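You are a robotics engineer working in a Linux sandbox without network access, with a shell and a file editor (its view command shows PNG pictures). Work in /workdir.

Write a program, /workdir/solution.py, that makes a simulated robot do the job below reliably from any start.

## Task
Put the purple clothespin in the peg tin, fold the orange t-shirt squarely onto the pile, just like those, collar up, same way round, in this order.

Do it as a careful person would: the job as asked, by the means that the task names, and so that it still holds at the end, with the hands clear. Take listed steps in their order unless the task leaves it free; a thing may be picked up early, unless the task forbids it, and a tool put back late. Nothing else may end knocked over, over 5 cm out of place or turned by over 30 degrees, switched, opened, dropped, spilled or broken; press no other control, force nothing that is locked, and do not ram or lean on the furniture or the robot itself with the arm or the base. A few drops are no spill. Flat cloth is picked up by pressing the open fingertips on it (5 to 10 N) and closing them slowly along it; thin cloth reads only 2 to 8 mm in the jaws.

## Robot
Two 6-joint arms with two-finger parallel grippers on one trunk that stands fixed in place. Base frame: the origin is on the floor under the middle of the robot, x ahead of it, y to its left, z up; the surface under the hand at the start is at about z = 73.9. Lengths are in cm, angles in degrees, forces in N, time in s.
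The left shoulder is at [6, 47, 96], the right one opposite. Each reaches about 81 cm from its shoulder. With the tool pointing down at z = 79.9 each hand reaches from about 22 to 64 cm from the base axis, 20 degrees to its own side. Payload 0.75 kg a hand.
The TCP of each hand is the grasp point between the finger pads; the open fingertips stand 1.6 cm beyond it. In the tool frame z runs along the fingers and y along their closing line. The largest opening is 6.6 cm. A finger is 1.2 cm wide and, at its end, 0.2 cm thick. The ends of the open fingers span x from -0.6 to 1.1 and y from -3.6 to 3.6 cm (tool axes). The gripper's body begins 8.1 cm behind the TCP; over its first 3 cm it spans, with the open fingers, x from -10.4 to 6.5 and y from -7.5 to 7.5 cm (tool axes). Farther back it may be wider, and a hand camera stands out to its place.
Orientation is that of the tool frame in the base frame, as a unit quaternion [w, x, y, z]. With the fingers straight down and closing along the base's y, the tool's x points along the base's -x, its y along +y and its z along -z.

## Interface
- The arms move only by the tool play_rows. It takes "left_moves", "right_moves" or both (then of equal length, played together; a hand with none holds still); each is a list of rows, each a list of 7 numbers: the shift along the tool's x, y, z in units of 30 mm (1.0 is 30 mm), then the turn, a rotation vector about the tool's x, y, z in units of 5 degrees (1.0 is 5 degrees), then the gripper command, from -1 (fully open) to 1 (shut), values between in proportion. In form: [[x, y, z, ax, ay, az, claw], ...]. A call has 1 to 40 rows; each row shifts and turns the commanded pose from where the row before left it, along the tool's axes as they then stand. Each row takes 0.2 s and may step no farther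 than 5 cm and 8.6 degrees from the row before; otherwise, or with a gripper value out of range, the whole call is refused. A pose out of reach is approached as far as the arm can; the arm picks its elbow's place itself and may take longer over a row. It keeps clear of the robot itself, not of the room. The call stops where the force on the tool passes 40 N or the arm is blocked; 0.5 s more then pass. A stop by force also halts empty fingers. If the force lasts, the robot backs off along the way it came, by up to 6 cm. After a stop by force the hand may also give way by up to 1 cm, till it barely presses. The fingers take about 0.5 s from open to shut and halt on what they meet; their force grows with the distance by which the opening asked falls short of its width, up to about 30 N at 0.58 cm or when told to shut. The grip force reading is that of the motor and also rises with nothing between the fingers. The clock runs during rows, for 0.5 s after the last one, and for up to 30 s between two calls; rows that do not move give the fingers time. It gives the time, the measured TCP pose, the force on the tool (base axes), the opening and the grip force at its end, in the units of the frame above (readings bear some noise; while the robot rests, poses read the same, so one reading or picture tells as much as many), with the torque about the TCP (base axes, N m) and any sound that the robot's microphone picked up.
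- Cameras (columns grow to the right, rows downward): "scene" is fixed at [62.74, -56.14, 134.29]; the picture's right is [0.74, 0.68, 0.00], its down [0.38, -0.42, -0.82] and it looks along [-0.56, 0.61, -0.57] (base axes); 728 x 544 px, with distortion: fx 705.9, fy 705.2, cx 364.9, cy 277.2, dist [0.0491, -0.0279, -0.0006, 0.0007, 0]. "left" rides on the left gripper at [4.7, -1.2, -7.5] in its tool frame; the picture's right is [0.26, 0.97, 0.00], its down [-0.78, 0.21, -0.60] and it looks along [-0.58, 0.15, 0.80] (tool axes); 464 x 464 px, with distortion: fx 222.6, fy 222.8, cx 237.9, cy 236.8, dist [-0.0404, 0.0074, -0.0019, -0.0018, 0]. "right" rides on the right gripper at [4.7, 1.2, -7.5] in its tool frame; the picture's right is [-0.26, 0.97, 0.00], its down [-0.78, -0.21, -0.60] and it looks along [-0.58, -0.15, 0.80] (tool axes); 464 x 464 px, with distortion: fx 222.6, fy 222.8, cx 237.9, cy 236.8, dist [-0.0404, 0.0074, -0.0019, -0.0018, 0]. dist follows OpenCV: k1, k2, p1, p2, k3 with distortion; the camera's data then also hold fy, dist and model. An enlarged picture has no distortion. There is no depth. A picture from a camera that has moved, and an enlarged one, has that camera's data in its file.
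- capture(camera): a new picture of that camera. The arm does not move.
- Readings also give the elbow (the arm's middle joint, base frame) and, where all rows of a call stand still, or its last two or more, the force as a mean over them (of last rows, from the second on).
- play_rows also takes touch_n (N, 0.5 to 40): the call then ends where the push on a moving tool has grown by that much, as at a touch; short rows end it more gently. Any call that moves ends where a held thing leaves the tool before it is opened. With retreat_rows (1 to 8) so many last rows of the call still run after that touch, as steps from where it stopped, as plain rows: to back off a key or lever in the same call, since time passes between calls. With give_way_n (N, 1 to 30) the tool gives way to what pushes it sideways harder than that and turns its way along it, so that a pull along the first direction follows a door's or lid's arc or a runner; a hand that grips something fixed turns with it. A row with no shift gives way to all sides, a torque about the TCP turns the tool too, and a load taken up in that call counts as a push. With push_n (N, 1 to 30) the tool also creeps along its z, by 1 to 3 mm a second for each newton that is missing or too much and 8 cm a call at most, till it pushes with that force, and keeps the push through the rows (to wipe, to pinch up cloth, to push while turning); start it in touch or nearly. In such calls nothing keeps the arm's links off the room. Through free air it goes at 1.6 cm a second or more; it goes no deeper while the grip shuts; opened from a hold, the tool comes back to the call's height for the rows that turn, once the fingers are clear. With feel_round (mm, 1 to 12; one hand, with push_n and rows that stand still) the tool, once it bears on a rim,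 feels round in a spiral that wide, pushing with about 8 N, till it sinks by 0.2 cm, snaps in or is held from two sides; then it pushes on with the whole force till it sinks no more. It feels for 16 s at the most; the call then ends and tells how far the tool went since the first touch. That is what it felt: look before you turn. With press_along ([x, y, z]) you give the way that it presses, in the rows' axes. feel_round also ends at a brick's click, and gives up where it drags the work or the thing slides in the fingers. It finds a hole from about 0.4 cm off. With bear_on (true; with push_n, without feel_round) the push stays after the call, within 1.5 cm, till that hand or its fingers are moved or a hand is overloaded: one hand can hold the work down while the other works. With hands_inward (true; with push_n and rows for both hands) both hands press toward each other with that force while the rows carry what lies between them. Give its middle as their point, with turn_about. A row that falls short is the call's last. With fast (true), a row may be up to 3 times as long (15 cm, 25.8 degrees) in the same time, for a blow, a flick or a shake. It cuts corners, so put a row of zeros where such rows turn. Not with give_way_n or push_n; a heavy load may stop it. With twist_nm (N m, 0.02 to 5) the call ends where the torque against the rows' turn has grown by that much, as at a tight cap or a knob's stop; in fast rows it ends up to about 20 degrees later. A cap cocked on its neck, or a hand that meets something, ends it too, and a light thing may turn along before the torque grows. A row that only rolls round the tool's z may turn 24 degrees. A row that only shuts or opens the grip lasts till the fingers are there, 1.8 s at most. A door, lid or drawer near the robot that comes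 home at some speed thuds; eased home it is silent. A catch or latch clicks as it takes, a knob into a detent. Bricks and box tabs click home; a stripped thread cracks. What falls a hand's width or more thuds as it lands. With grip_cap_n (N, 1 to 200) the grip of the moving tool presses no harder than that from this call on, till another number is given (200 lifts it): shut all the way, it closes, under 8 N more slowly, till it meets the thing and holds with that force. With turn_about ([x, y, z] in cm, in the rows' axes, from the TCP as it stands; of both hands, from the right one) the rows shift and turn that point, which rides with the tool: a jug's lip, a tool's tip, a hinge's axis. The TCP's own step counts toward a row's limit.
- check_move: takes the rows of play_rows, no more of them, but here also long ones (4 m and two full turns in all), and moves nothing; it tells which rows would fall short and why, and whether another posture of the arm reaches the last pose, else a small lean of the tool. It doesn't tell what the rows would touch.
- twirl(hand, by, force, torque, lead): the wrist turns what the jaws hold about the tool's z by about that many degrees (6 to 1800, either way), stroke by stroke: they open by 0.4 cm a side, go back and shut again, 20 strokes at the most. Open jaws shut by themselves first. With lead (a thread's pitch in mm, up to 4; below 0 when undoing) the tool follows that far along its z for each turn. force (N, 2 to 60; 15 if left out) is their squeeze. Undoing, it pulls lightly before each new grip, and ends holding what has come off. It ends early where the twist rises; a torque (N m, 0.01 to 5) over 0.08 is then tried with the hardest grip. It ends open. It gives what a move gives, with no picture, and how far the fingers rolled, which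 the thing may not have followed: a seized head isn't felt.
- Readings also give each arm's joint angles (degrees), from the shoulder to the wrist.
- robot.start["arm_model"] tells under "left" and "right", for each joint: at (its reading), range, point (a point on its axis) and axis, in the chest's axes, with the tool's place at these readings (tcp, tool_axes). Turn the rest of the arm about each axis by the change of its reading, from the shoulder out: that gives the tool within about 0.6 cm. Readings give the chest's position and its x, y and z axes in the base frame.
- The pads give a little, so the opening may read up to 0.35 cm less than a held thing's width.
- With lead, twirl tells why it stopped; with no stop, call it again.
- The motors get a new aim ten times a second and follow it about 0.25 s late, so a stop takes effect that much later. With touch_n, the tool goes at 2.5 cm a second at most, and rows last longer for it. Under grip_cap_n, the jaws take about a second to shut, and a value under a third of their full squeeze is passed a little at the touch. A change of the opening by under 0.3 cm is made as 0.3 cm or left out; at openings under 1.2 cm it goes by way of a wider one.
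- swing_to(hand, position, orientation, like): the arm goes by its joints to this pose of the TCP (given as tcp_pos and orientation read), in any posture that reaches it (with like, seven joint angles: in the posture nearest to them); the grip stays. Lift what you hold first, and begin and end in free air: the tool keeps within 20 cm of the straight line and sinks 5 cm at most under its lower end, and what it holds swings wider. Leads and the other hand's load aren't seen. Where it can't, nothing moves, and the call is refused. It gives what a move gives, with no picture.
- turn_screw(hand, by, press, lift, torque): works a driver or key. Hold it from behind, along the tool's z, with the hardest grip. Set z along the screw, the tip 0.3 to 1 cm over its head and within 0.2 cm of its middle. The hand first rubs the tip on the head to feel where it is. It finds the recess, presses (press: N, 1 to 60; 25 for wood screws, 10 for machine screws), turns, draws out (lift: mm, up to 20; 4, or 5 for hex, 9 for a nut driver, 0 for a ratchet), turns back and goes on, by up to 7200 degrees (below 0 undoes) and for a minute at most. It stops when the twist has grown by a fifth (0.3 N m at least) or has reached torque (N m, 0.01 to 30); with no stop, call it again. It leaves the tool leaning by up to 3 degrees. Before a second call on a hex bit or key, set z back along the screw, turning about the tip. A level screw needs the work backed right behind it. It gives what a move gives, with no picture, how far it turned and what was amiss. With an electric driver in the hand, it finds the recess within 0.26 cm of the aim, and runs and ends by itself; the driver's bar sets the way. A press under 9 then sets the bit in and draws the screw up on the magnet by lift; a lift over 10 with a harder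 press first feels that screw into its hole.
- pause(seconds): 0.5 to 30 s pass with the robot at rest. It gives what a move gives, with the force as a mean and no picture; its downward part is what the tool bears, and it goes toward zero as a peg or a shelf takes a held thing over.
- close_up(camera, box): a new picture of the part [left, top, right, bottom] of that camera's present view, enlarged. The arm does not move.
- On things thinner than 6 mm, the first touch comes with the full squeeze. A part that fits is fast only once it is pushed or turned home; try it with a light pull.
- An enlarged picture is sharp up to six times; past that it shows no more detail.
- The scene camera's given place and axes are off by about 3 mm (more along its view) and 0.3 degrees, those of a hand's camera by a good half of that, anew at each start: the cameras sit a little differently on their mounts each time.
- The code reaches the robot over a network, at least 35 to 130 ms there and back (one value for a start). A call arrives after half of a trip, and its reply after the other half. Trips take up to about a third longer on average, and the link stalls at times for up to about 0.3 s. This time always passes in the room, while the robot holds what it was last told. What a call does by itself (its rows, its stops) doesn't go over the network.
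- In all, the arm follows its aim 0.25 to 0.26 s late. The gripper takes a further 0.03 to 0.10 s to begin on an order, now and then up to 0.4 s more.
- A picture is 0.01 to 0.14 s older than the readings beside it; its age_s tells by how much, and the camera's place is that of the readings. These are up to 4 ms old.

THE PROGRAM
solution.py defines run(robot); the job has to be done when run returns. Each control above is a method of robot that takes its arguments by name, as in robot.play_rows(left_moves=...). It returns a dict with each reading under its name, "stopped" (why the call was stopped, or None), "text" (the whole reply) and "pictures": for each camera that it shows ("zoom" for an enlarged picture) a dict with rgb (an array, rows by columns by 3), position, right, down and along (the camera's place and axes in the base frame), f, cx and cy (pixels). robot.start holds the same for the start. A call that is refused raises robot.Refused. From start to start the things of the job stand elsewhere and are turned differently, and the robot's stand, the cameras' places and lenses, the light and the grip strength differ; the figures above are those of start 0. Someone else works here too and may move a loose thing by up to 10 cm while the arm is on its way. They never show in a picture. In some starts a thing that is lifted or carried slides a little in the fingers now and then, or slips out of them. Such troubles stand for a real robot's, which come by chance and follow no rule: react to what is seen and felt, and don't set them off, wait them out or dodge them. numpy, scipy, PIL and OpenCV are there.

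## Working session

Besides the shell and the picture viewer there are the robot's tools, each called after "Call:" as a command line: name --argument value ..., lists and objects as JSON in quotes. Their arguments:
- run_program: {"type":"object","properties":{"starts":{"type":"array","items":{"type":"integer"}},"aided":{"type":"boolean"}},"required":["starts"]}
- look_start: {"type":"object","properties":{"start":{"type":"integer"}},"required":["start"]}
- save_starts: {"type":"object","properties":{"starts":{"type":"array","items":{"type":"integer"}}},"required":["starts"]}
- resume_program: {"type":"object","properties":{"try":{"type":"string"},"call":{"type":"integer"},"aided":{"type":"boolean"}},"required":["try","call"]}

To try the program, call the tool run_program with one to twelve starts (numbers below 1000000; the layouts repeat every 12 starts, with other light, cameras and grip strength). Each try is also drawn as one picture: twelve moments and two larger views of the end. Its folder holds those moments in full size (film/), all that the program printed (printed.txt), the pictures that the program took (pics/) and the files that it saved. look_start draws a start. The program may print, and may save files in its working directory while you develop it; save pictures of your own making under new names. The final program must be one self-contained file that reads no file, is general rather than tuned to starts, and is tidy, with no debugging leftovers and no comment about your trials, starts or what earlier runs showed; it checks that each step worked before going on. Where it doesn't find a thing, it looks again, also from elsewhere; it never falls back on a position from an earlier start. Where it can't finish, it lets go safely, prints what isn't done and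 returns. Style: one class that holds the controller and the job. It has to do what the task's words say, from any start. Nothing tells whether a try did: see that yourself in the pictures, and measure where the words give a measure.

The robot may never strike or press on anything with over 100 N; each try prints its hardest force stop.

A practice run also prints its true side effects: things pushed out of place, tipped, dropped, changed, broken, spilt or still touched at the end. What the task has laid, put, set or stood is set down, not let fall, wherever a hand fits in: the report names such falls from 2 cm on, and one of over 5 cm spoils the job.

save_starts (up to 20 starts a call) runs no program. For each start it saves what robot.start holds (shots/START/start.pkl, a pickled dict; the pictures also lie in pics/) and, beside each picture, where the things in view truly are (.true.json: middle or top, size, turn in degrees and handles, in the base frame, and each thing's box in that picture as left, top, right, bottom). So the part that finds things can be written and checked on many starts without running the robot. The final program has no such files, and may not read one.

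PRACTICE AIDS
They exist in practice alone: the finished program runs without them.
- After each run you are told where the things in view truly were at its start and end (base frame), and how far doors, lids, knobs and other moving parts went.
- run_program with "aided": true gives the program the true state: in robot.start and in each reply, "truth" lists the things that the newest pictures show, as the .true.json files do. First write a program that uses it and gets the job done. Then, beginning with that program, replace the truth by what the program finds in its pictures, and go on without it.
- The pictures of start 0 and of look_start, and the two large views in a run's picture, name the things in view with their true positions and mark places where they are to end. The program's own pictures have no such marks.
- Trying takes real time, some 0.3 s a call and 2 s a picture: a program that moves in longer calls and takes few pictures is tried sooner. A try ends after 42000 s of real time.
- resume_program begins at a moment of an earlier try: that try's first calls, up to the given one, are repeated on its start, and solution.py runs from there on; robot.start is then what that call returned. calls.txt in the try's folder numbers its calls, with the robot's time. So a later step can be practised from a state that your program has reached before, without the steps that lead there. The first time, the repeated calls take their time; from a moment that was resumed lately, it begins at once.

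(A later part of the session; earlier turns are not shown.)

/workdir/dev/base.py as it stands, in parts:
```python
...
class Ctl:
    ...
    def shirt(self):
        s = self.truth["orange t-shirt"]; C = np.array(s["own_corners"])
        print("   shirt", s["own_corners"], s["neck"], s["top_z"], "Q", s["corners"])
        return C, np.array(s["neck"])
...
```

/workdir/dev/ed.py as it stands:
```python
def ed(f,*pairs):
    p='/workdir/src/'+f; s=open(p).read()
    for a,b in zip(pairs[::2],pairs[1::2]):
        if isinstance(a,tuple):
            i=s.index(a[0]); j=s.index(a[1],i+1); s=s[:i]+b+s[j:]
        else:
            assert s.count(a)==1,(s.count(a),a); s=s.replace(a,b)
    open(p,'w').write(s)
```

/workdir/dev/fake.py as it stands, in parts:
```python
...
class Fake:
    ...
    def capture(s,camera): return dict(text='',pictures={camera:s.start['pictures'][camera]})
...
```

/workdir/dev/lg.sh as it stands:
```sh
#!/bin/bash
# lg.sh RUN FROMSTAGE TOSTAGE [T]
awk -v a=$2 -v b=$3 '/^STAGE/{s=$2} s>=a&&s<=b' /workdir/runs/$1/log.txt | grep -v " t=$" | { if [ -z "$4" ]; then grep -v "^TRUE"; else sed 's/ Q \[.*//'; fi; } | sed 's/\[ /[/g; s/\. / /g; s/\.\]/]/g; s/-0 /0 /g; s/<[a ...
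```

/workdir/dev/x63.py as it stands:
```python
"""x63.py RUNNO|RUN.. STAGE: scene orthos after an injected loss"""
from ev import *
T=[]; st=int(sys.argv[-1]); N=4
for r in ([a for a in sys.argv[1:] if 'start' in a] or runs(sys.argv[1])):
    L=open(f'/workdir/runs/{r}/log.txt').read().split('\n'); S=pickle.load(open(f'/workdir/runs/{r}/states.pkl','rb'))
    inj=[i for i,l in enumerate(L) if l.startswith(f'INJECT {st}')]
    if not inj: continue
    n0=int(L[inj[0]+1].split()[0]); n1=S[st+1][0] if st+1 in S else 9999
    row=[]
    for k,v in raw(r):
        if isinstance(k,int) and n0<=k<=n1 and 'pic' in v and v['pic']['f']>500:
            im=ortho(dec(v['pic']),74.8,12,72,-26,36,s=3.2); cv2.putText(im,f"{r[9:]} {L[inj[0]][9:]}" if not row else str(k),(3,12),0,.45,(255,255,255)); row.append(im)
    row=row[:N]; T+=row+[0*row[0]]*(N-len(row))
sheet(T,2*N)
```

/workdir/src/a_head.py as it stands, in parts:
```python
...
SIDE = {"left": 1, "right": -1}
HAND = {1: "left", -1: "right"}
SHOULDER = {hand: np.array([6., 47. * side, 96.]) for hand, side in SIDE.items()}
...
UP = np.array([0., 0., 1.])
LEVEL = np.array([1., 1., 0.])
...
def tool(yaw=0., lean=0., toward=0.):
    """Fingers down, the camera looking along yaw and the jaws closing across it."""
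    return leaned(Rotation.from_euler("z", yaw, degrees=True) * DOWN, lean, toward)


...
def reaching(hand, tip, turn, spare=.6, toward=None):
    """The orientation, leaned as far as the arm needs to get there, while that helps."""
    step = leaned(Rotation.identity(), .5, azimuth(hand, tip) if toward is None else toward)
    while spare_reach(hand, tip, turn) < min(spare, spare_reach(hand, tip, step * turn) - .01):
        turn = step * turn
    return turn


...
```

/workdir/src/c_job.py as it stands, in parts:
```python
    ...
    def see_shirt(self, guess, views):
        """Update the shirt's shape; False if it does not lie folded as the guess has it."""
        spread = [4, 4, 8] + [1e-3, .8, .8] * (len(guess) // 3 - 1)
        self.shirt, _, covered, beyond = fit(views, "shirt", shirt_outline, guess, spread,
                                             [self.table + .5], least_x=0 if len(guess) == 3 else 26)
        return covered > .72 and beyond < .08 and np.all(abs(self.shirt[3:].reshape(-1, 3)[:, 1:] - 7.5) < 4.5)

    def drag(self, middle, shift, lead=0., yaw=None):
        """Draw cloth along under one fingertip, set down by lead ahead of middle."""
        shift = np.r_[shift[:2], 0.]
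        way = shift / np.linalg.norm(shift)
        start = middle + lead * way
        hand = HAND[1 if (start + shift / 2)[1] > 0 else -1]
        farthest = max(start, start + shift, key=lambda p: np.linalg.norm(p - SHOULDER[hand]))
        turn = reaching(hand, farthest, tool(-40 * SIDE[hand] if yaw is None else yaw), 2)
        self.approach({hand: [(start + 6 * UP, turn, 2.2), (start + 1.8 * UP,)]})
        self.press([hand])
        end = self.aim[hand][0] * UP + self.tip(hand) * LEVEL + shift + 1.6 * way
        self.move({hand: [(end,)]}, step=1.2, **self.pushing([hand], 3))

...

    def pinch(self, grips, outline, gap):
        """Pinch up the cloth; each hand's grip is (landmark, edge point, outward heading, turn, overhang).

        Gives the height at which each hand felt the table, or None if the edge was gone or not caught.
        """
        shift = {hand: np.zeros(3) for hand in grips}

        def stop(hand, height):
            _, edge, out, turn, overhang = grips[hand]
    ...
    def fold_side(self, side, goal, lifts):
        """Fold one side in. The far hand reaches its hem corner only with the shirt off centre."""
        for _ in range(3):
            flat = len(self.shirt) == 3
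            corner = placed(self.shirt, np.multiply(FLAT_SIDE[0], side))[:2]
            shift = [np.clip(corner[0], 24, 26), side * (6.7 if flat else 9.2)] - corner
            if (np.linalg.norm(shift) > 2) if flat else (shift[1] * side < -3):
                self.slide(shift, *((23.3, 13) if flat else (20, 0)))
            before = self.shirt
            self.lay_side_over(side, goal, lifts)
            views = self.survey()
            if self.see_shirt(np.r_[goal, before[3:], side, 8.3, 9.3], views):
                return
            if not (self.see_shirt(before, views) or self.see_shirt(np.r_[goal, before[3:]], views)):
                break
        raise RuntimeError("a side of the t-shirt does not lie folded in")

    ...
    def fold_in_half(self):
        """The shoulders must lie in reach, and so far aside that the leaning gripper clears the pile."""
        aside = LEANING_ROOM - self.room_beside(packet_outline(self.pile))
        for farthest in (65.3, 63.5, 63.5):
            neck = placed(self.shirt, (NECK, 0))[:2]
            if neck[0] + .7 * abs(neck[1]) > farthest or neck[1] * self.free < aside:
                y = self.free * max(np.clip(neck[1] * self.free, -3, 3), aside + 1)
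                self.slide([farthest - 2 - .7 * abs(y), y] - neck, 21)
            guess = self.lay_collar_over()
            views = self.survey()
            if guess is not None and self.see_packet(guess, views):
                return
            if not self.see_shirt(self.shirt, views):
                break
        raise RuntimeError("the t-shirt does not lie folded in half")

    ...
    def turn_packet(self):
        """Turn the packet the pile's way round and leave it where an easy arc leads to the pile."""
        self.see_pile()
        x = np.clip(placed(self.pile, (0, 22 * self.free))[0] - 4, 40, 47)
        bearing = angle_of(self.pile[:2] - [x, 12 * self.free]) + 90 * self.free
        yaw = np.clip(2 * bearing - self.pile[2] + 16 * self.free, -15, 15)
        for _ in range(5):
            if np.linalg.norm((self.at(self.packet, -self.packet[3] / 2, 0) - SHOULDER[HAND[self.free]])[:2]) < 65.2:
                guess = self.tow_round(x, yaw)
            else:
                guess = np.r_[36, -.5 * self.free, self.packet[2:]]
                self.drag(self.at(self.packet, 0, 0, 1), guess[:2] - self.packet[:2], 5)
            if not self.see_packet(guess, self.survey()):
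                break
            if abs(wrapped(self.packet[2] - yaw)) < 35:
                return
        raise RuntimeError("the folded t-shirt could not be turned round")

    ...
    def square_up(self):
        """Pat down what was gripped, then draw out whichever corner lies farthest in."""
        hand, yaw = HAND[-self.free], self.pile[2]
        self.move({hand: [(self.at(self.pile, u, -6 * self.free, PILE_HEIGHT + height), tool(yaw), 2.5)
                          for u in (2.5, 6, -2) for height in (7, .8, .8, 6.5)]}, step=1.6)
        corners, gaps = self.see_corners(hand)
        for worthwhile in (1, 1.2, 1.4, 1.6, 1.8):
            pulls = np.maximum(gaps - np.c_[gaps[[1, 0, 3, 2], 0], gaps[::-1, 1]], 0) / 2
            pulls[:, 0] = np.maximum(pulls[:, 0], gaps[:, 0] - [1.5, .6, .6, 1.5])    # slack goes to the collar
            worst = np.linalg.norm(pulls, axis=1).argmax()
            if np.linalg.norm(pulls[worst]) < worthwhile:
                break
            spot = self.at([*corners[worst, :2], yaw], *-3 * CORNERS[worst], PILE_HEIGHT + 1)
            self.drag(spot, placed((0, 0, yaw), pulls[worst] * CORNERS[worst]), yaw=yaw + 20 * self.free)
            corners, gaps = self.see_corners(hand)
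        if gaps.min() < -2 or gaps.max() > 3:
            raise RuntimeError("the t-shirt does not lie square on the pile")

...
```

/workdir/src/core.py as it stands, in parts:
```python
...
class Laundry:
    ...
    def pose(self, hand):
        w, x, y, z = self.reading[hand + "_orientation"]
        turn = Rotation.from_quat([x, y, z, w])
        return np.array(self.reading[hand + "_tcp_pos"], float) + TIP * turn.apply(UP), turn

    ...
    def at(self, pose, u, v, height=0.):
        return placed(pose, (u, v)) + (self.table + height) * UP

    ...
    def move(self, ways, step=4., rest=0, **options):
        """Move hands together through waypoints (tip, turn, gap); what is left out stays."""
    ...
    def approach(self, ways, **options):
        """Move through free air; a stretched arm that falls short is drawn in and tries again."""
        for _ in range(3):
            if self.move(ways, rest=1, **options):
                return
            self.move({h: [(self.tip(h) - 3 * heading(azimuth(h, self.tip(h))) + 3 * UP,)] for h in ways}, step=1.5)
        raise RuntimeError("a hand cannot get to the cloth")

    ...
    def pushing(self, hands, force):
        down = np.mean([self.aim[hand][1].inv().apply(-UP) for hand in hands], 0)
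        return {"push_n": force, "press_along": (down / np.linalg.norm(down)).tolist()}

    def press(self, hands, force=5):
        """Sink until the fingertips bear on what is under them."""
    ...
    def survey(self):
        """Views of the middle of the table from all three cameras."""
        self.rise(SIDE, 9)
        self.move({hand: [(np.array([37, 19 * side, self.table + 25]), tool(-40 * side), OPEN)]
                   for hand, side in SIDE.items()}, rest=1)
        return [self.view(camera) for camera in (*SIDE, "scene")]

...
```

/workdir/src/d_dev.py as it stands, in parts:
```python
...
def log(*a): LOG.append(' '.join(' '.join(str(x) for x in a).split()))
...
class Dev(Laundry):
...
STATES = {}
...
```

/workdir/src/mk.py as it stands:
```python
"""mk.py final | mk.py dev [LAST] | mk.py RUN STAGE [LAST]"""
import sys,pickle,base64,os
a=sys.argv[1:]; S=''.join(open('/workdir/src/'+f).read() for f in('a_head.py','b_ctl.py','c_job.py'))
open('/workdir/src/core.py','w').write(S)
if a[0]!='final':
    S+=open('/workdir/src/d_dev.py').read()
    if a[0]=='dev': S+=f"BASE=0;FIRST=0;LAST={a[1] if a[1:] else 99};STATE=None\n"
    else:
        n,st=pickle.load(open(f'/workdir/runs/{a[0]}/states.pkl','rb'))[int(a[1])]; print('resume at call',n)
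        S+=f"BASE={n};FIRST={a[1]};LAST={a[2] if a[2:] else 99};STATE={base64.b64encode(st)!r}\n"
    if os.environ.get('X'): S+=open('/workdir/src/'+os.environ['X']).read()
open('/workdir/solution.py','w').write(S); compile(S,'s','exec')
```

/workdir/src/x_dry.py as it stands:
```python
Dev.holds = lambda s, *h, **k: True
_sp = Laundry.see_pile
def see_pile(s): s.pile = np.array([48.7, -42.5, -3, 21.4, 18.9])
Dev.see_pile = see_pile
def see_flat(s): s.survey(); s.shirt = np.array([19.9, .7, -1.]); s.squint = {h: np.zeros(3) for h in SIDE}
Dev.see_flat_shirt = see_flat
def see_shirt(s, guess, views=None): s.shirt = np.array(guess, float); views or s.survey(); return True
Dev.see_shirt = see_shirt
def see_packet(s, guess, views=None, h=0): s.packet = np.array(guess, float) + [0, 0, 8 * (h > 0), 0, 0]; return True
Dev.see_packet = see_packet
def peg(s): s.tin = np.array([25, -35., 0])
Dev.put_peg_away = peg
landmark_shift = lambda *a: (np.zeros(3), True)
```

View /workdir/pics/a.png

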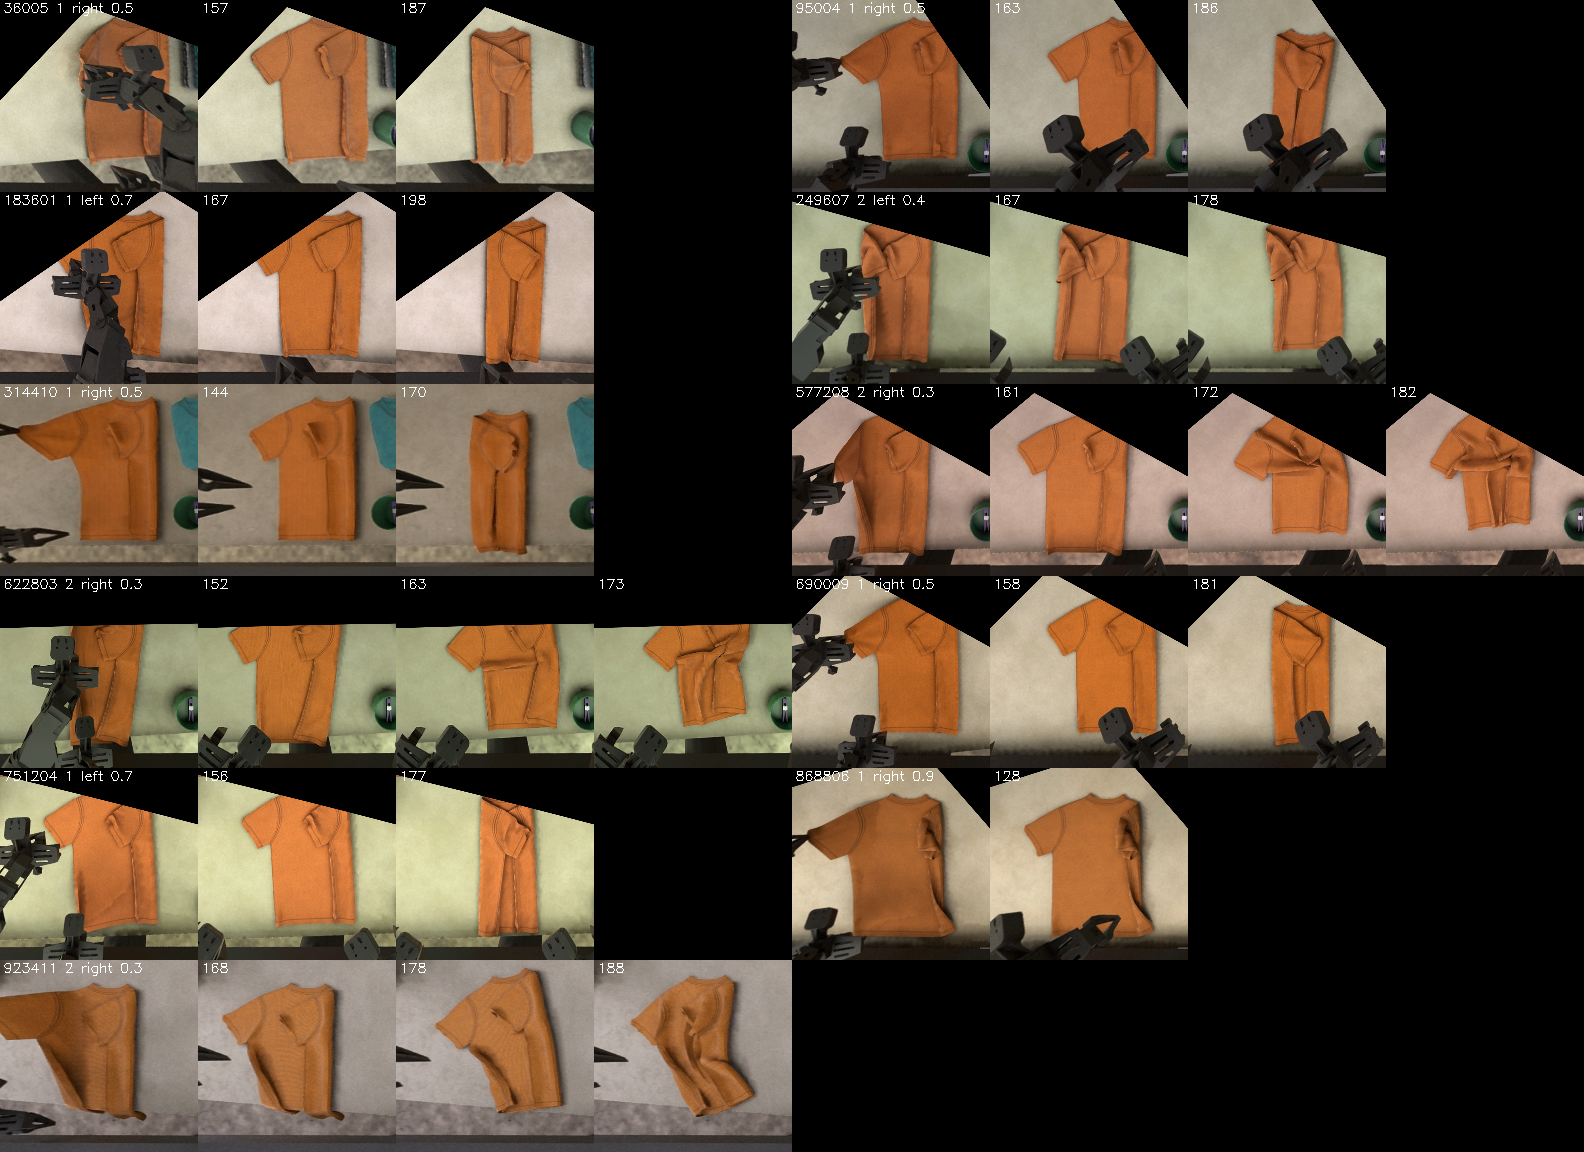

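```bash
cd /workdir/dev && python3 - <<'E'
from ed import ed
ed('c_job.py',('    def drag(self','    def pinch(self'),'''    def drag(self, spots, shift, lead=0., yaw=None):
        """Draw cloth along under one or both hands, set down by lead ahead of the spots."""
        shift = np.r_[shift[:2], 0.]
        way = shift / np.linalg.norm(shift)
        starts, hovers = np.add(spots, lead * way), {}
        near = 1 if (starts[0] + shift / 2)[1] > 0 else -1
        for hand, start in zip((HAND[near], HAND[-near]), starts):
            farthest = max(start, start + shift, key=lambda p: np.linalg.norm(p - SHOULDER[hand]))
            turn = reaching(hand, farthest, tool(-40 * SIDE[hand] if yaw is None else yaw), 2)
            hovers[hand] = [(start + 6 * UP, turn, 2.2), (start + 1.8 * UP,)]
        self.approach(hovers)
        self.press(hovers)
        self.move({h: [(self.aim[h][0] * UP + self.tip(h) * LEVEL + shift + 1.6 * way,)] for h in hovers},
                  step=1.2, **self.pushing(hovers, 3))

    def slide(self, shift, along, lead=0.):
        """Draw the whole shirt on by shift, at these places along its middle line."""
        goal = self.shirt[:2] + shift
        for _ in range(3):
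            before = self.shirt
            self.drag([self.at(before, u, 0) for u in along], goal - before[:2], lead)
            views = self.survey()
            if not (self.see_shirt(np.r_[goal, before[2:]], views) or self.see_shirt(before, views)):
                break
            if np.linalg.norm(goal - self.shirt[:2]) < 3.5:
                return
        raise RuntimeError("the t-shirt could not be slid into reach")

''',
'self.slide(shift, *((23.3, 13) if flat else (20, 0)))','self.slide(shift, *(([23.3], 13) if flat else ([33, 7], 5.5)))',
'y] - neck, 21)','y] - neck, [21])',
'self.drag(self.at(self.packet, 0, 0, 1), guess','self.drag([self.at(self.packet, 0, 0, 1)], guess',
'self.drag(spot, placed','self.drag([spot], placed')
E
cat > ../src/x_slip.py <<'E'
import os
_play = Dev.play
def play(self, paths, **o):
    f = sys._getframe(1); names = []
    while f: names.append(f.f_code.co_name); f = f.f_back
    stage = max(STATES)
    if stage not in G: G[stage] = [0, CASES.get(int(os.getcwd().split("start")[-1].split("_")[0]), {}).get(stage)]
    if names[0] == "move" and names[1] in ("carry", "lay_collar_over", "tow_round") and G[stage][1]:
        G[stage][0] += 1; n, hand, share = G[stage][1]
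        if G[stage][0] == n:
            log("INJECT", stage, n, hand, share)
            _play(self, {h: p[:max(1, int(len(p) * share))] for h, p in paths.items()}, **o)
            tip, turn = self.aim[hand]; back = tip - (4 if stage > 3 else 1.5) * turn.apply(UP)
            _play(self, {hand: [(tip, turn, 3)] * 3 + [(back, turn, g) for g in (3, 3, 3, 0, 0, 0)]})
            self.robot.capture(camera="scene")
            self.reading = {**self.reading, "stopped": "the held thing left the tool"}
            for h in paths: self.aim[h] = self.pose(h)
            return False
    return _play(self, paths, **o)
Dev.play = play
G = {}
L, R = "left", "right"
CASES = {95004: {2: (1, R, .95), 3: (1, L, .8)}, 183601: {2: (1, L, .95), 3: (2, R, .3)}, 407402: {2: (2, R, .2), 3: (2, L, .6)},
         622803: {2: (2, R, .3), 3: (2, L, .9)}, 751204: {2: (1, R, .95), 4: (1, L, .3)}, 36005: {1: (1, L, .75), 2: (1, R, .95)},
         868806: {3: (3, R, .3), 5: (1, R, .3)}, 249607: {4: (1, L, .6), 5: (1, R, .6)}, 577208: {2: (2, R, .3), 5: (1, R, .85)}, 314410: {1: (1, L, .75), 3: (1, R, .5)}}
E
cd ..; X=x_dry.py python3 src/mk.py dev && python3 dev/fake.py 7 | tail -3; X=x_slip.py python3 src/mk.py dev
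```

```text
Stopped because the t-shirt does not lie folded on the pile. Not done: making it smooth and square there
```

Call:
run_program --starts '[95004,183601,407402,622803,751204,36005,868806,249607,577208,314410]' --aided true

```text
start 95004: the program ran to its end; ended at 238 s after 203 calls; force stops 0; side effects: none; picture: runs/067_start95004/film.png
truly, at the start (base frame, cm): purple clothespin middle [25.2, 35.2, 74.5], turned -132.0 degrees; peg tin top [24.5, -24.8, 74.5], turned -178.0 degrees; orange t-shirt middle [44.4, 4.1, 74.3], its own corners (two of the hem, then the upper outer ends) [[22.8, -14.5, 74.2], [19.8, 18.6, 74.3], [53.5, 30.3, 74.3], [58.1, -19.9, 74.4]], the middle of its top edge [64.6, 6.0, 74.2], 100% lying open; clothespin jaw middle [24.6, 35.6, 74.5], turned to -0.0 degrees (shut 0.0, open 14.0); peg tin middle [24.5, -24.8, 76.1], turned -88.0 degrees; mending carton middle [56.0, 63.4, 80.1], turned -90.0 degrees; folded child t-shirt middle [48.1, -40.1, 77.2], turned -72.0 degrees; folded child t-shirt middle [47.9, -39.2, 75.1], turned -75.0 degrees
truly, at the end (base frame, cm): purple clothespin middle [24.5, -25.3, 74.9], turned 175.0 degrees; peg tin top [24.5, -24.8, 74.5], turned -178.0 degrees; orange t-shirt middle [40.0, 0.7, 74.7], its own corners (two of the hem, then the upper outer ends) [[19.2, 5.5, 76.7], [19.6, 8.6, 75.6], [48.5, -8.0, 76.4], [53.4, 2.8, 74.6]], the middle of its top edge [58.5, -5.7, 74.2], 49% lying open; folded child t-shirt middle [48.1, -40.1, 77.2], turned -72.0 degrees; folded child t-shirt middle [47.9, -39.2, 75.1], turned -75.0 degrees; peg tin middle [24.5, -24.8, 76.1], turned -88.0 degrees; clothespin jaw middle [24.5, -24.5, 74.9], turned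 to -0.0 degrees (shut 0.0, open 14.0)
truly, parts that move: clothespin jaw turns from 0 (shut) to 14 (open) degrees: -0 at the start, -0 to -0 on the way, -0 at the end
Stopped because a hand cannot get to the cloth. Not done: folding it in half; turning it the pile's way round; laying it on the pile; making it smooth and square there

start 183601: the program ran to its end; ended at 435 s after 327 calls; force stops 0; side effects: none; picture: runs/067_start183601/film.png
truly, at the start (base frame, cm): purple clothespin middle [29.5, 29.8, 75.2], turned 60.0 degrees; peg tin top [27.1, -44.7, 75.2], turned -179.0 degrees; orange t-shirt middle [47.2, -6.1, 75.0], its own corners (two of the hem, then the upper outer ends) [[22.8, -21.0, 74.9], [25.3, 12.3, 75.0], [60.5, 18.3, 75.1], [56.7, -32.1, 75.1]], the middle of its top edge [67.4, -7.6, 74.9], 100% lying open; folded child t-shirt middle [50.4, -46.2, 77.9], turned -111.0 degrees; folded child t-shirt middle [50.2, -45.8, 75.8], turned -113.0 degrees; peg tin middle [27.1, -44.7, 76.8], turned -89.0 degrees; clothespin jaw middle [30.3, 29.4, 75.2], turned to -0.0 degrees (shut 0.0, open 14.0)
truly, at the end (base frame, cm): purple clothespin middle [27.4, -44.2, 75.6], turned -180.0 degrees; peg tin top [27.1, -44.7, 75.2], turned -179.0 degrees; orange t-shirt middle [50.4, -45.8, 80.0], its own corners (two of the hem, then the upper outer ends) [[54.3, -48.0, 79.5], [52.4, -51.1, 79.8], [52.3, -43.7, 79.7], [57.5, -51.2, 79.3]], the middle of its top edge [61.2, -50.6, 78.2], 31% lying open; folded child t-shirt middle [50.4, -46.2, 77.9], turned -111.0 degrees; folded child t-shirt middle [50.2, -45.8, 75.8], turned -113.0 degrees; peg tin middle [27.1, -44.7, 76.8], turned -89.0 degrees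; clothespin jaw middle [27.3, -43.4, 75.6], turned to -0.0 degrees (shut 0.0, open 14.0); rag carton middle [60.2, -78.2, 80.8], turned -89.0 degrees; mending carton middle [69.7, 49.4, 80.8], turned -99.0 degrees
truly, parts that move: clothespin jaw turns from 0 (shut) to 14 (open) degrees: -0 at the start, -0 to -0 on the way, -0 at the end

start 407402: the program ran to its end; ended at 241 s after 189 calls; force stops 0; side effects: none; picture: runs/067_start407402/film.png
truly, at the start (base frame, cm): purple clothespin middle [38.0, 25.7, 75.2], turned -161.0 degrees; peg tin top [33.8, -42.2, 75.1], turned 170.0 degrees; orange t-shirt middle [47.2, -10.3, 74.9], its own corners (two of the hem, then the upper outer ends) [[22.8, -25.1, 74.9], [25.5, 8.1, 74.9], [60.6, 13.9, 75.0], [56.6, -36.4, 75.0]], the middle of its top edge [67.4, -11.9, 74.8], 100% lying open; peg tin middle [33.8, -42.2, 76.7], turned -100.0 degrees; clothespin jaw middle [37.7, 26.4, 75.2], turned to -0.0 degrees (shut 0.0, open 14.0); folded child t-shirt middle [55.9, -51.3, 77.8], turned -122.0 degrees; folded child t-shirt middle [55.8, -50.4, 75.7], turned -125.0 degrees
truly, at the end (base frame, cm): purple clothespin middle [33.5, -42.4, 75.6], turned -179.0 degrees; peg tin top [33.8, -42.2, 75.1], turned 170.0 degrees; orange t-shirt middle [53.1, 0.3, 75.9], its own corners (two of the hem, then the upper outer ends) [[34.2, 1.0, 75.7], [34.9, 3.7, 76.6], [55.6, -4.6, 75.6], [57.3, 2.0, 79.2]], the middle of its top edge [62.4, -4.5, 78.5], 37% lying open; clothespin jaw middle [33.4, -41.6, 75.6], turned to -0.0 degrees (shut 0.0, open 14.0); peg tin middle [33.8, -42.2, 76.7], turned -100.0 degrees; folded child t-shirt middle [55.9, -51.3, 77.8], turned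 -122.0 degrees
truly, parts that move: clothespin jaw turns from 0 (shut) to 14 (open) degrees: -0 at the start, -0 to -0 on the way, -0 at the end
Stopped because the t-shirt does not lie folded in half. Not done: folding it in half; turning it the pile's way round; laying it on the pile; making it smooth and square there

start 622803: the program ran to its end; ended at 350 s after 274 calls; force stops 0; side effects: none; picture: runs/067_start622803/film.png
truly, at the start (base frame, cm): purple clothespin middle [31.1, 38.0, 75.1], turned 16.0 degrees; peg tin top [30.7, -22.7, 75.1], turned 176.0 degrees; orange t-shirt middle [48.1, 8.2, 74.9], its own corners (two of the hem, then the upper outer ends) [[25.9, -9.7, 74.8], [24.0, 23.5, 74.9], [58.1, 34.1, 75.0], [61.0, -16.3, 75.0]], the middle of its top edge [68.3, 9.4, 74.8], 100% lying open; peg tin middle [30.7, -22.7, 76.7], turned -94.0 degrees; clothespin jaw middle [31.4, 37.2, 75.1], turned to -0.0 degrees (shut 0.0, open 14.0); folded child t-shirt middle [56.1, -36.2, 77.8], turned -74.0 degrees; folded child t-shirt middle [56.0, -35.3, 75.7], turned -76.0 degrees
truly, at the end (base frame, cm): purple clothespin middle [30.1, -22.5, 75.5], turned -1.0 degrees; peg tin top [30.7, -22.7, 75.1], turned 176.0 degrees; orange t-shirt middle [55.1, -35.2, 80.0], its own corners (two of the hem, then the upper outer ends) [[62.8, -31.3, 79.9], [63.3, -33.6, 79.8], [52.0, -31.6, 79.7], [62.5, -37.8, 80.0]], the middle of its top edge [66.1, -32.3, 79.0], 26% lying open; folded child t-shirt middle [56.1, -36.2, 77.8], turned -74.0 degrees; folded child t-shirt middle [56.0, -35.3, 75.7], turned -76.0 degrees; rag carton middle [70.5, -61.6, 80.7], turned -82.0 degrees; peg tin middle [30.7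, -22.7, 76.7], turned -94.0 degrees; clothespin jaw middle [30.2, -23.3, 75.5], turned to -0.0 degrees (shut 0.0, open 14.0)
truly, parts that move: clothespin jaw turns from 0 (shut) to 14 (open) degrees: -0 at the start, -0 to -0 on the way, -0 at the end

start 751204: the program ran to its end; ended at 350 s after 268 calls; force stops 0; side effects: none; picture: runs/067_start751204/film.png
truly, at the start (base frame, cm): purple clothespin middle [37.2, 35.0, 74.1], turned -107.0 degrees; peg tin top [27.3, -31.2, 74.0], turned -174.0 degrees; orange t-shirt middle [44.5, -4.2, 73.8], its own corners (two of the hem, then the upper outer ends) [[21.8, -21.6, 73.8], [20.8, 11.7, 73.8], [55.1, 21.4, 73.9], [56.7, -29.0, 73.9]], the middle of its top edge [64.7, -3.5, 73.8], 100% lying open; peg tin middle [27.3, -31.2, 75.6], turned -84.0 degrees; clothespin jaw middle [36.4, 35.2, 74.1], turned to -0.0 degrees (shut 0.0, open 14.0); folded child t-shirt middle [49.1, -44.4, 76.7], turned -74.0 degrees; folded child t-shirt middle [48.9, -43.5, 74.6], turned -77.0 degrees
truly, at the end (base frame, cm): purple clothespin middle [27.2, -31.1, 74.5], turned -3.0 degrees; peg tin top [27.3, -31.2, 74.0], turned -174.0 degrees; orange t-shirt middle [47.2, -44.5, 78.8], its own corners (two of the hem, then the upper outer ends) [[52.9, -38.1, 78.8], [55.0, -45.6, 78.6], [49.6, -40.1, 78.2], [53.6, -46.4, 79.3]], the middle of its top edge [59.0, -41.5, 77.9], 30% lying open; folded child t-shirt middle [49.1, -44.4, 76.7], turned -74.0 degrees; folded child t-shirt middle [48.9, -43.5, 74.6], turned -77.0 degrees; peg tin middle [27.3, -31.2, 75.6], turned -84.0 degrees; clothespin jaw middle [27.2, -31.9, 74.5], turned to -0.0 degrees (shut 0.0, open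 14.0); mending carton middle [62.5, 55.8, 79.6], turned -93.0 degrees; rag carton middle [66.6, -72.2, 79.6], turned -83.0 degrees
truly, parts that move: clothespin jaw turns from 0 (shut) to 14 (open) degrees: -0 at the start, -0 to 0.7 on the way, -0 at the end

start 36005: the program ran to its end; ended at 254 s after 204 calls; force stops 0; side effects: none; picture: runs/067_start36005/film.png
truly, at the start (base frame, cm): purple clothespin middle [26.3, 36.7, 75.4], turned -52.0 degrees; peg tin top [33.4, -22.3, 75.3], turned -174.0 degrees; orange t-shirt middle [49.7, 8.4, 75.1], its own corners (two of the hem, then the upper outer ends) [[28.3, -10.5, 75.1], [25.0, 22.7, 75.1], [58.6, 34.7, 75.2], [63.6, -15.6, 75.2]], the middle of its top edge [69.8, 10.4, 75.1], 100% lying open; peg tin middle [33.4, -22.3, 76.9], turned -84.0 degrees; clothespin jaw middle [25.7, 36.2, 75.4], turned to -0.0 degrees (shut 0.0, open 14.0); folded child t-shirt middle [56.6, -28.0, 78.0], turned -86.0 degrees; folded child t-shirt middle [56.4, -27.9, 75.9], turned -89.0 degrees
truly, at the end (base frame, cm): purple clothespin middle [33.2, -22.2, 75.8], turned 0.0 degrees; peg tin top [33.4, -22.3, 75.3], turned -174.0 degrees; orange t-shirt middle [41.8, 9.5, 75.4], its own corners (two of the hem, then the upper outer ends) [[22.5, -3.8, 75.7], [21.7, 8.9, 69.5], [43.2, 31.6, 75.6], [48.2, 19.7, 76.2]], the middle of its top edge [62.4, 14.1, 75.1], 66% lying open; peg tin middle [33.4, -22.3, 76.9], turned -84.0 degrees; clothespin jaw middle [33.3, -23.0, 75.8], turned to -0.0 degrees (shut 0.0, open 14.0)
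truly, parts that move: clothespin jaw turns from 0 (shut) to 14 (open) degrees: -0 at the start, -0 to -0 on the way, -0 at the end
Stopped because a hand cannot get to the cloth. Not done: folding in its second side; folding it in half; turning it the pile's way round; laying it on the pile; making it smooth and square there

start 868806: the program ran to its end; ended at 343 s after 265 calls; force stops 0; side effects: none; picture: runs/067_start868806/film.png
truly, at the start (base frame, cm): purple clothespin middle [44.2, 34.0, 74.7], turned -143.0 degrees; peg tin top [24.6, -33.2, 74.6], turned 168.0 degrees; orange t-shirt middle [45.9, 3.0, 74.4], its own corners (two of the hem, then the upper outer ends) [[23.6, -14.9, 74.4], [21.8, 18.4, 74.4], [56.0, 28.8, 74.5], [58.7, -21.6, 74.5]], the middle of its top edge [66.1, 4.1, 74.4], 100% lying open; clothespin jaw middle [43.6, 34.6, 74.7], turned to -0.0 degrees (shut 0.0, open 14.0); peg tin middle [24.6, -33.2, 76.2], turned -102.0 degrees; folded child t-shirt middle [53.0, -40.2, 77.3], turned -66.0 degrees; folded child t-shirt middle [52.7, -40.0, 75.2], turned -68.0 degrees
truly, at the end (base frame, cm): purple clothespin middle [24.4, -33.2, 75.1], turned -177.0 degrees; peg tin top [24.6, -33.2, 74.6], turned 168.0 degrees; orange t-shirt middle [50.1, -38.6, 78.5], its own corners (two of the hem, then the upper outer ends) [[48.1, -22.1, 76.0], [51.5, -24.9, 76.4], [57.3, -42.8, 79.3], [54.5, -27.1, 74.9]], the middle of its top edge [60.9, -47.9, 77.8], 36% lying open; folded child t-shirt middle [52.4, -39.6, 77.3], turned -71.0 degrees; folded child t-shirt middle [52.2, -39.0, 75.2], turned -74.0 degrees; rag carton middle [62.4, -67.4, 80.2], turned -82.0 degrees; peg tin middle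 [24.6, -33.2, 76.2], turned -102.0 degrees; clothespin jaw middle [24.2, -32.4, 75.1], turned to -0.0 degrees (shut 0.0, open 14.0); mending carton middle [61.0, 61.7, 80.2], turned -94.0 degrees
truly, parts that move: clothespin jaw turns from 0 (shut) to 14 (open) degrees: -0 at the start, -0 to -0 on the way, -0 at the end
Stopped because the t-shirt does not lie square on the pile. Not done: making it smooth and square there

start 249607: the program ran to its end; ended at 360 s after 282 calls; force stops 0; side effects: none; picture: runs/067_start249607/film.png
truly, at the start (base frame, cm): purple clothespin middle [34.4, 32.3, 75.0], turned 114.0 degrees; peg tin top [26.0, -37.4, 75.0], turned 167.0 degrees; orange t-shirt middle [43.0, 0.4, 74.8], its own corners (two of the hem, then the upper outer ends) [[19.7, -16.0, 74.7], [20.1, 17.3, 74.8], [54.8, 25.5, 74.8], [54.2, -25.0, 74.9]], the middle of its top edge [63.3, 0.2, 74.7], 100% lying open; clothespin jaw middle [35.1, 32.8, 75.0], turned to -0.0 degrees (shut 0.0, open 14.0); peg tin middle [26.0, -37.4, 76.6], turned -103.0 degrees; folded child t-shirt middle [48.7, -42.5, 77.7], turned -93.0 degrees; folded child t-shirt middle [48.5, -42.4, 75.6], turned -95.0 degrees
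truly, at the end (base frame, cm): purple clothespin middle [25.7, -37.1, 75.4], turned -176.0 degrees; peg tin top [26.2, -37.3, 75.0], turned 167.0 degrees; orange t-shirt middle [47.9, -42.8, 78.8], its own corners (two of the hem, then the upper outer ends) [[53.7, -25.4, 74.9], [50.7, -31.6, 75.4], [51.9, -49.0, 78.8], [42.9, -53.5, 77.7]], the middle of its top edge [49.2, -57.3, 74.7], 33% lying open; folded child t-shirt middle [48.7, -42.5, 77.7], turned -93.0 degrees; folded child t-shirt middle [48.5, -42.5, 75.6], turned -95.0 degrees; peg tin middle [26.2, -37.3, 76.6], turned -103.0 degrees; clothespin jaw middle [25.6, -36.3, 75.4], turned to -0.0 degrees (shut 0.0, open 14.0); rag carton middle [63.3, -71.3, 80.6], turned -85.0 degrees; mending carton middle [63.0, 56.7, 80.6], turned -95.0 degrees
truly, parts that move: clothespin jaw turns from 0 (shut) to 14 (open) degrees: -0 at the start, -0 to -0 on the way, -0 at the end
Stopped because the t-shirt does not lie square on the pile. Not done: making it smooth and square there

start 577208: the program ran to its end; ended at 337 s after 249 calls; force stops 0; side effects: none; picture: runs/067_start577208/film.png
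truly, at the start (base frame, cm): purple clothespin middle [28.4, 46.8, 74.3], turned -62.0 degrees; peg tin top [30.3, -25.0, 74.3], turned 168.0 degrees; orange t-shirt middle [50.4, 11.2, 74.1], its own corners (two of the hem, then the upper outer ends) [[29.0, -7.8, 74.0], [25.6, 25.4, 74.1], [59.2, 37.5, 74.1], [64.4, -12.8, 74.2]], the middle of its top edge [70.5, 13.3, 74.0], 100% lying open; clothespin jaw middle [27.7, 46.4, 74.3], turned to -0.0 degrees (shut 0.0, open 14.0); peg tin middle [30.3, -25.0, 75.9], turned -102.0 degrees
truly, at the end (base frame, cm): purple clothespin middle [30.2, -24.3, 74.7], turned 2.0 degrees; peg tin top [30.3, -25.0, 74.3], turned 168.0 degrees; orange t-shirt middle [54.4, -27.7, 77.8], its own corners (two of the hem, then the upper outer ends) [[58.6, -14.8, 74.8], [57.6, -17.0, 74.7], [58.9, -32.6, 78.1], [57.5, -35.2, 81.8]], the middle of its top edge [64.2, -32.6, 78.2], 32% lying open; folded child t-shirt middle [55.1, -36.7, 77.0], turned -98.0 degrees; folded child t-shirt middle [54.9, -36.9, 74.8], turned -100.0 degrees; peg tin middle [30.3, -25.0, 75.9], turned -102.0 degrees; clothespin jaw middle [30.3, -25.1, 74.7], turned to -0.0 degrees (shut 0.0, open 14.0); rag carton middle [66.7, -62.3, 79.8], turned -84.0 degrees; mending carton middle [64.0, 65.7, 79.8], turned -94.0 degrees
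truly, parts that move: clothespin jaw turns from 0 (shut) to 14 (open) degrees: -0 at the start, -0 to -0 on the way, -0 at the end
Stopped because the t-shirt does not lie folded on the pile. Not done: making it smooth and square there

start 314410: the program ran to its end; ended at 335 s after 267 calls; force stops 0; side effects: none; picture: runs/067_start314410/film.png
truly, at the start (base frame, cm): purple clothespin middle [29.4, 30.2, 75.4], turned 17.0 degrees; peg tin top [32.8, -28.8, 75.3], turned -163.0 degrees; orange t-shirt middle [49.9, 10.9, 75.1], its own corners (two of the hem, then the upper outer ends) [[26.8, -5.9, 75.1], [26.6, 27.4, 75.1], [61.1, 36.2, 75.2], [61.5, -14.3, 75.2]], the middle of its top edge [70.1, 11.0, 75.0], 100% lying open; clothespin jaw middle [29.7, 29.5, 75.4], turned to -0.0 degrees (shut 0.0, open 14.0); peg tin middle [32.8, -28.8, 76.9], turned -73.0 degrees; folded child t-shirt middle [57.8, -32.6, 78.0], turned -80.0 degrees; folded child t-shirt middle [57.7, -31.7, 75.9], turned -83.0 degrees
truly, at the end (base frame, cm): purple clothespin middle [32.5, -27.5, 75.8], turned 9.0 degrees; peg tin top [32.8, -28.8, 75.3], turned -163.0 degrees; orange t-shirt middle [57.5, -33.1, 80.3], its own corners (two of the hem, then the upper outer ends) [[63.8, -29.0, 80.0], [63.8, -32.6, 79.9], [60.6, -29.0, 79.9], [64.4, -36.5, 81.7]], the middle of its top edge [68.8, -31.1, 79.7], 27% lying open; folded child t-shirt middle [57.7, -32.6, 78.0], turned -80.0 degrees; folded child t-shirt middle [57.7, -31.7, 75.9], turned -83.0 degrees; peg tin middle [32.8, -28.8, 76.9], turned -73.0 degrees; clothespin jaw middle [32.7, -28.3, 75.8], turned to -0.0 degrees (shut 0.0, open 14.0); rag carton middle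 [68.8, -60.0, 80.9], turned -84.0 degrees
truly, parts that move: clothespin jaw turns from 0 (shut) to 14 (open) degrees: -0 at the start, -0 to -0 on the way, -0 at the end
```

```bash
cd /workdir/dev && python3 x63.py 067 2; cp ../pics/a.png ../pics/b.png; python3 x63.py 067 3;  for r in 95004 36005; do echo == $r; ./lg.sh 067_start$r 2 3 | awk '/INJECT/{p=1} p' | grep -E "INJECT|FIT|drag|LM|approach|STAGE" | cut -c1-200; done
```

```text
== 95004
INJECT 2 1 right 0.95
FIT shirt [18.7 2.7 -1.1 -1 8.9 9.1 1 14 17 ] cov 0.90 out 0.06 guess [19.4 1.5 -0.7]
FIT shirt [19.2 1.7 -0.8 -1 7.9 8.5] cov 1.00 out 0.00 guess [23.5 -10.5 4.7]
130 approach t=143.7 | l [29.1 -3.2 76.4] d=[0.4 0.2 0.7] l=24 F=[0 1 2] g=2.21/0 | r [54.8 -3.2 76.6] d=[0.1 0.5 0.9] l=22 F=[-3 -4 1] g=2.21/0
134 drag t=150.1 | l [34.6 -14.1 74.7] d=[0.1 -0.2 0.4] l=24 F=[-2 6 4] g=2.21/0 | r [60.2 -11 74.4] d=[-0.1 2.6 0.5] l=24 F=[2 4 7] g=2.16/0
FIT shirt [24.5 -10 4.5 -1 7.5 8.9] cov 1.00 out 0.00 guess [23.8 -7.4 -0.8]
140 approach t=157.3 | l [56.4 16.6 78.2] d=[-0.2 -0.3 1 ] l=18 F=[-2 2 1] g=6.0/0 | r [25.5 5.9 78.3] d=[0.4 0.1 1.2] l=6 F=[-3 -5 1] g=6.0/0
LM [0 0.3]
LM [0.8 -1.2]
LM [-0.3 -0.1]
LM [0.2 0.1]
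FIT shirt [17.9 2.8 -3.8 -1 8.1 8.4 1 8.5 9.1] cov 1.00 out 0.00 guess [19.4 1.5 -0.7]
STAGE 3 fold_in_half call 163 table 73.94 squint [-0.9 -1.6 2.4] [2 -3 -2.9] w=799
164 approach t=188.4 | l [60.4 7.6 78.3] d=[0.3 -0.2 1.1] l=33 F=[-4 2 1] g=6.0/0 | r [59.6 -7 77.3] d=[0.2 -0.1 0.1] l=33 F=[-4 -3 1] g=6.0/0
LM [0.7 0.3]
LM [0.1 -0.5]
LM [-0.1 0 ]
LM [-0.1 0.3]
INJECT 3 1 left 0.8
FIT shirt [30.3 2.2 -10.8 -1 8 8.2 1 8.9 9.6] cov 1.00 out 0.00 guess [31 2 -3.8]
187 approach t=216.8 | r [52.1 -2.3 76.8] d=[1.2 -0.5 1.1] l=18 F=[0 -1 1] g=2.16/0
191 drag t=223.6 | r [39.6 0.6 74.3] d=[2.6 -0.5 0.5] l=20 F=[4 2 6] g=2.19/1
FIT shirt [16.8 7.7 -17.7 -1 8.3 7.8 1 8.9 9.2] cov 1.00 out 0.00 guess [16.7 5.1 -10.8]
197 approach t=232.1 | l [59.3 2.8 81.9] d=[0.4 0.3 5 ] l=47 F=[-3 2 0] g=6.0/0 | r [54.3 -12.1 83.1] d=[-0.5 -0.5 5.9] l=33 F=[-3 -1 1] g=5.96/0 !! rightrm can: row 21 (row 21: joint 6 at its end (1 
198 approach t=233.2 | l [56.7 4.4 83.5] d=[-0.2 -0.3 -1.4] l=46 F=[3 -3 -1] g=6.0/0 | r [52.2 -13.5 85.4] d=[0.4 0.4 -0.7] l=33 F=[2 2 -1] g=5.96/0
199 approach t=234.0 | l [58 3.6 83.4] d=[-0.9 1.1 6.5] l=47 F=[-3 2 1] g=6.0/0 | r [52.5 -13.6 85.3] d=[-2.2 -2 8.1] l=32 F=[-2 -3 0] g=5.96/0 !! rightrm can: row 1 (row 1: joint 6 at its end (1 is a
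200 approach t=235.1 | l [55.5 5.1 85.1] d=[-0.1 -0.4 -1.3] l=46 F=[2 -2 -2] g=6.0/0 | r [50.3 -15.1 87.4] d=[0.2 0.2 -0.9] l=32 F=[2 2 0] g=5.96/0
201 approach t=235.9 | l [56.7 4.5 84.8] d=[-2.2 1.9 7.9] l=46 F=[-3 1 0] g=6.0/0 | r [50.6 -15.1 87.2] d=[-4.2 -3.4 10 ] l=32 F=[-2 -2 0] g=5.96/0 !! rightrm can: row 1 (row 1: joint 6 at its end (1 
202 approach t=237.1 | l [54.3 5.9 86.4] d=[-0.1 -0.5 -1.4] l=46 F=[4 -3 0] g=6.0/0 | r [48.6 -16.4 89.8] d=[0.4 0.5 -0.4] l=33 F=[1 1 -1] g=5.96/0
== 36005
INJECT 2 1 right 0.95
FIT shirt [18.4 5.2 2.8 -1 9 6.7 1 13.7 14.4] cov 0.91 out 0.07 guess [19.4 3 2.3]
FIT shirt [29.7 -19.9 6 -1 6.4 5.3] cov 0.23 out 0.24 guess [25.3 -10.6 -1.2]
FIT shirt [19.5 2.6 2.4 -1 6.8 4.2] cov 0.93 out 0.00 guess [19.4 3 2.3]
177 approach t=217.7 | l [29.7 -2 77.6] d=[0.7 0.1 0.7] l=22 F=[0 1 1] g=2.2/0 | r [55.2 -0.7 78.3] d=[0.2 0.3 1.3] l=30 F=[0 0 1] g=2.15/0
181 drag t=224.9 | l [36 -13.8 75.3] d=[0.3 -0.2 0.3] l=24 F=[-4 6 4] g=2.2/0 | r [58.8 -7.4 75.3] d=[-2.2 4.4 0.5] l=31 F=[-2 7 7] g=2.06/0
FIT shirt [25.4 -14 29 -1 7 3.7] cov 0.93 out 0.00 guess [24.7 -7.4 2.4]
187 approach t=232.7 | l [53.8 7.3 78.3] d=[0.1 -0.1 1.4] l=13 F=[-2 1 0] g=2.23/0 | r [30.9 -4.9 78.1] d=[0 0.2 1.2] l=2 F=[-1 0 1] g=2.15/0
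192 drag t=240.3 | l [53.4 14.2 75.3] d=[0.2 -1 0.6] l=14 F=[3 -4 4] g=2.2/0 | r [30.4 3.7 75.3] d=[0.4 0.1 0.5] l=2 F=[-2 -5 4] g=2.17/0
FIT shirt [24.3 -6.2 27.6 -1 6.5 3.7] cov 0.93 out 0.00 guess [24.7 -7.4 29 ]
198 approach t=247.6 | l [43.9 30.9 79.9] d=[0.7 -0.2 1.5] l=18 F=[1 -1 1] g=6.0/0 | r [19.6 7.7 82.8] d=[0.5 0 4.8] l=12 F=[-1 -5 4] g=5.97/0 !! rightrm can: row 11 (row 11: the arm would meet the ro
199 approach t=248.8 | l [40.9 32.4 82 ] d=[-0.2 0.3 -0.9] l=17 F=[3 -1 -1] g=6.0/0 | r [18.6 4.9 84.3] d=[-0.3 0.2 -1.5] l=12 F=[2 6 -1] g=5.97/0
200 approach t=250.1 | l [42.7 31.5 78.6] d=[-0.4 0.3 0.3] l=17 F=[1 0 1] g=6.0/0 | r [19 8 83] d=[-0.1 0.4 5 ] l=12 F=[-2 -8 5] g=5.94/0 !! rightrm can: row 3 (row 3: the arm would meet the robot's b
201 approach t=251.3 | l [40 32.8 81 ] d=[0.1 0.2 -0.7] l=16 F=[2 -1 -2] g=6.0/0 | r [17.8 4.9 84.1] d=[-0.5 -0.2 -1.9] l=13 F=[1 4 -1] g=5.97/0
202 approach t=252.1 | l [42.8 31.4 82.1] d=[-0.3 0.2 3.8] l=16 F=[-3 0 1] g=6.0/0 | r [18.5 7.3 83.2] d=[-0.6 -0.3 5.2] l=12 F=[-2 -7 5] g=5.97/0 !! rightrm can: row 1 (row 1: the arm would meet the 
203 approach t=253.4 | l [40.5 32.4 84.6] d=[0.4 -0.1 -0.5] l=16 F=[3 -2 -1] g=6.0/0 | r [17.7 4.4 84.5] d=[-0.2 0 -1.7] l=13 F=[1 4 -1] g=5.97/0
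```

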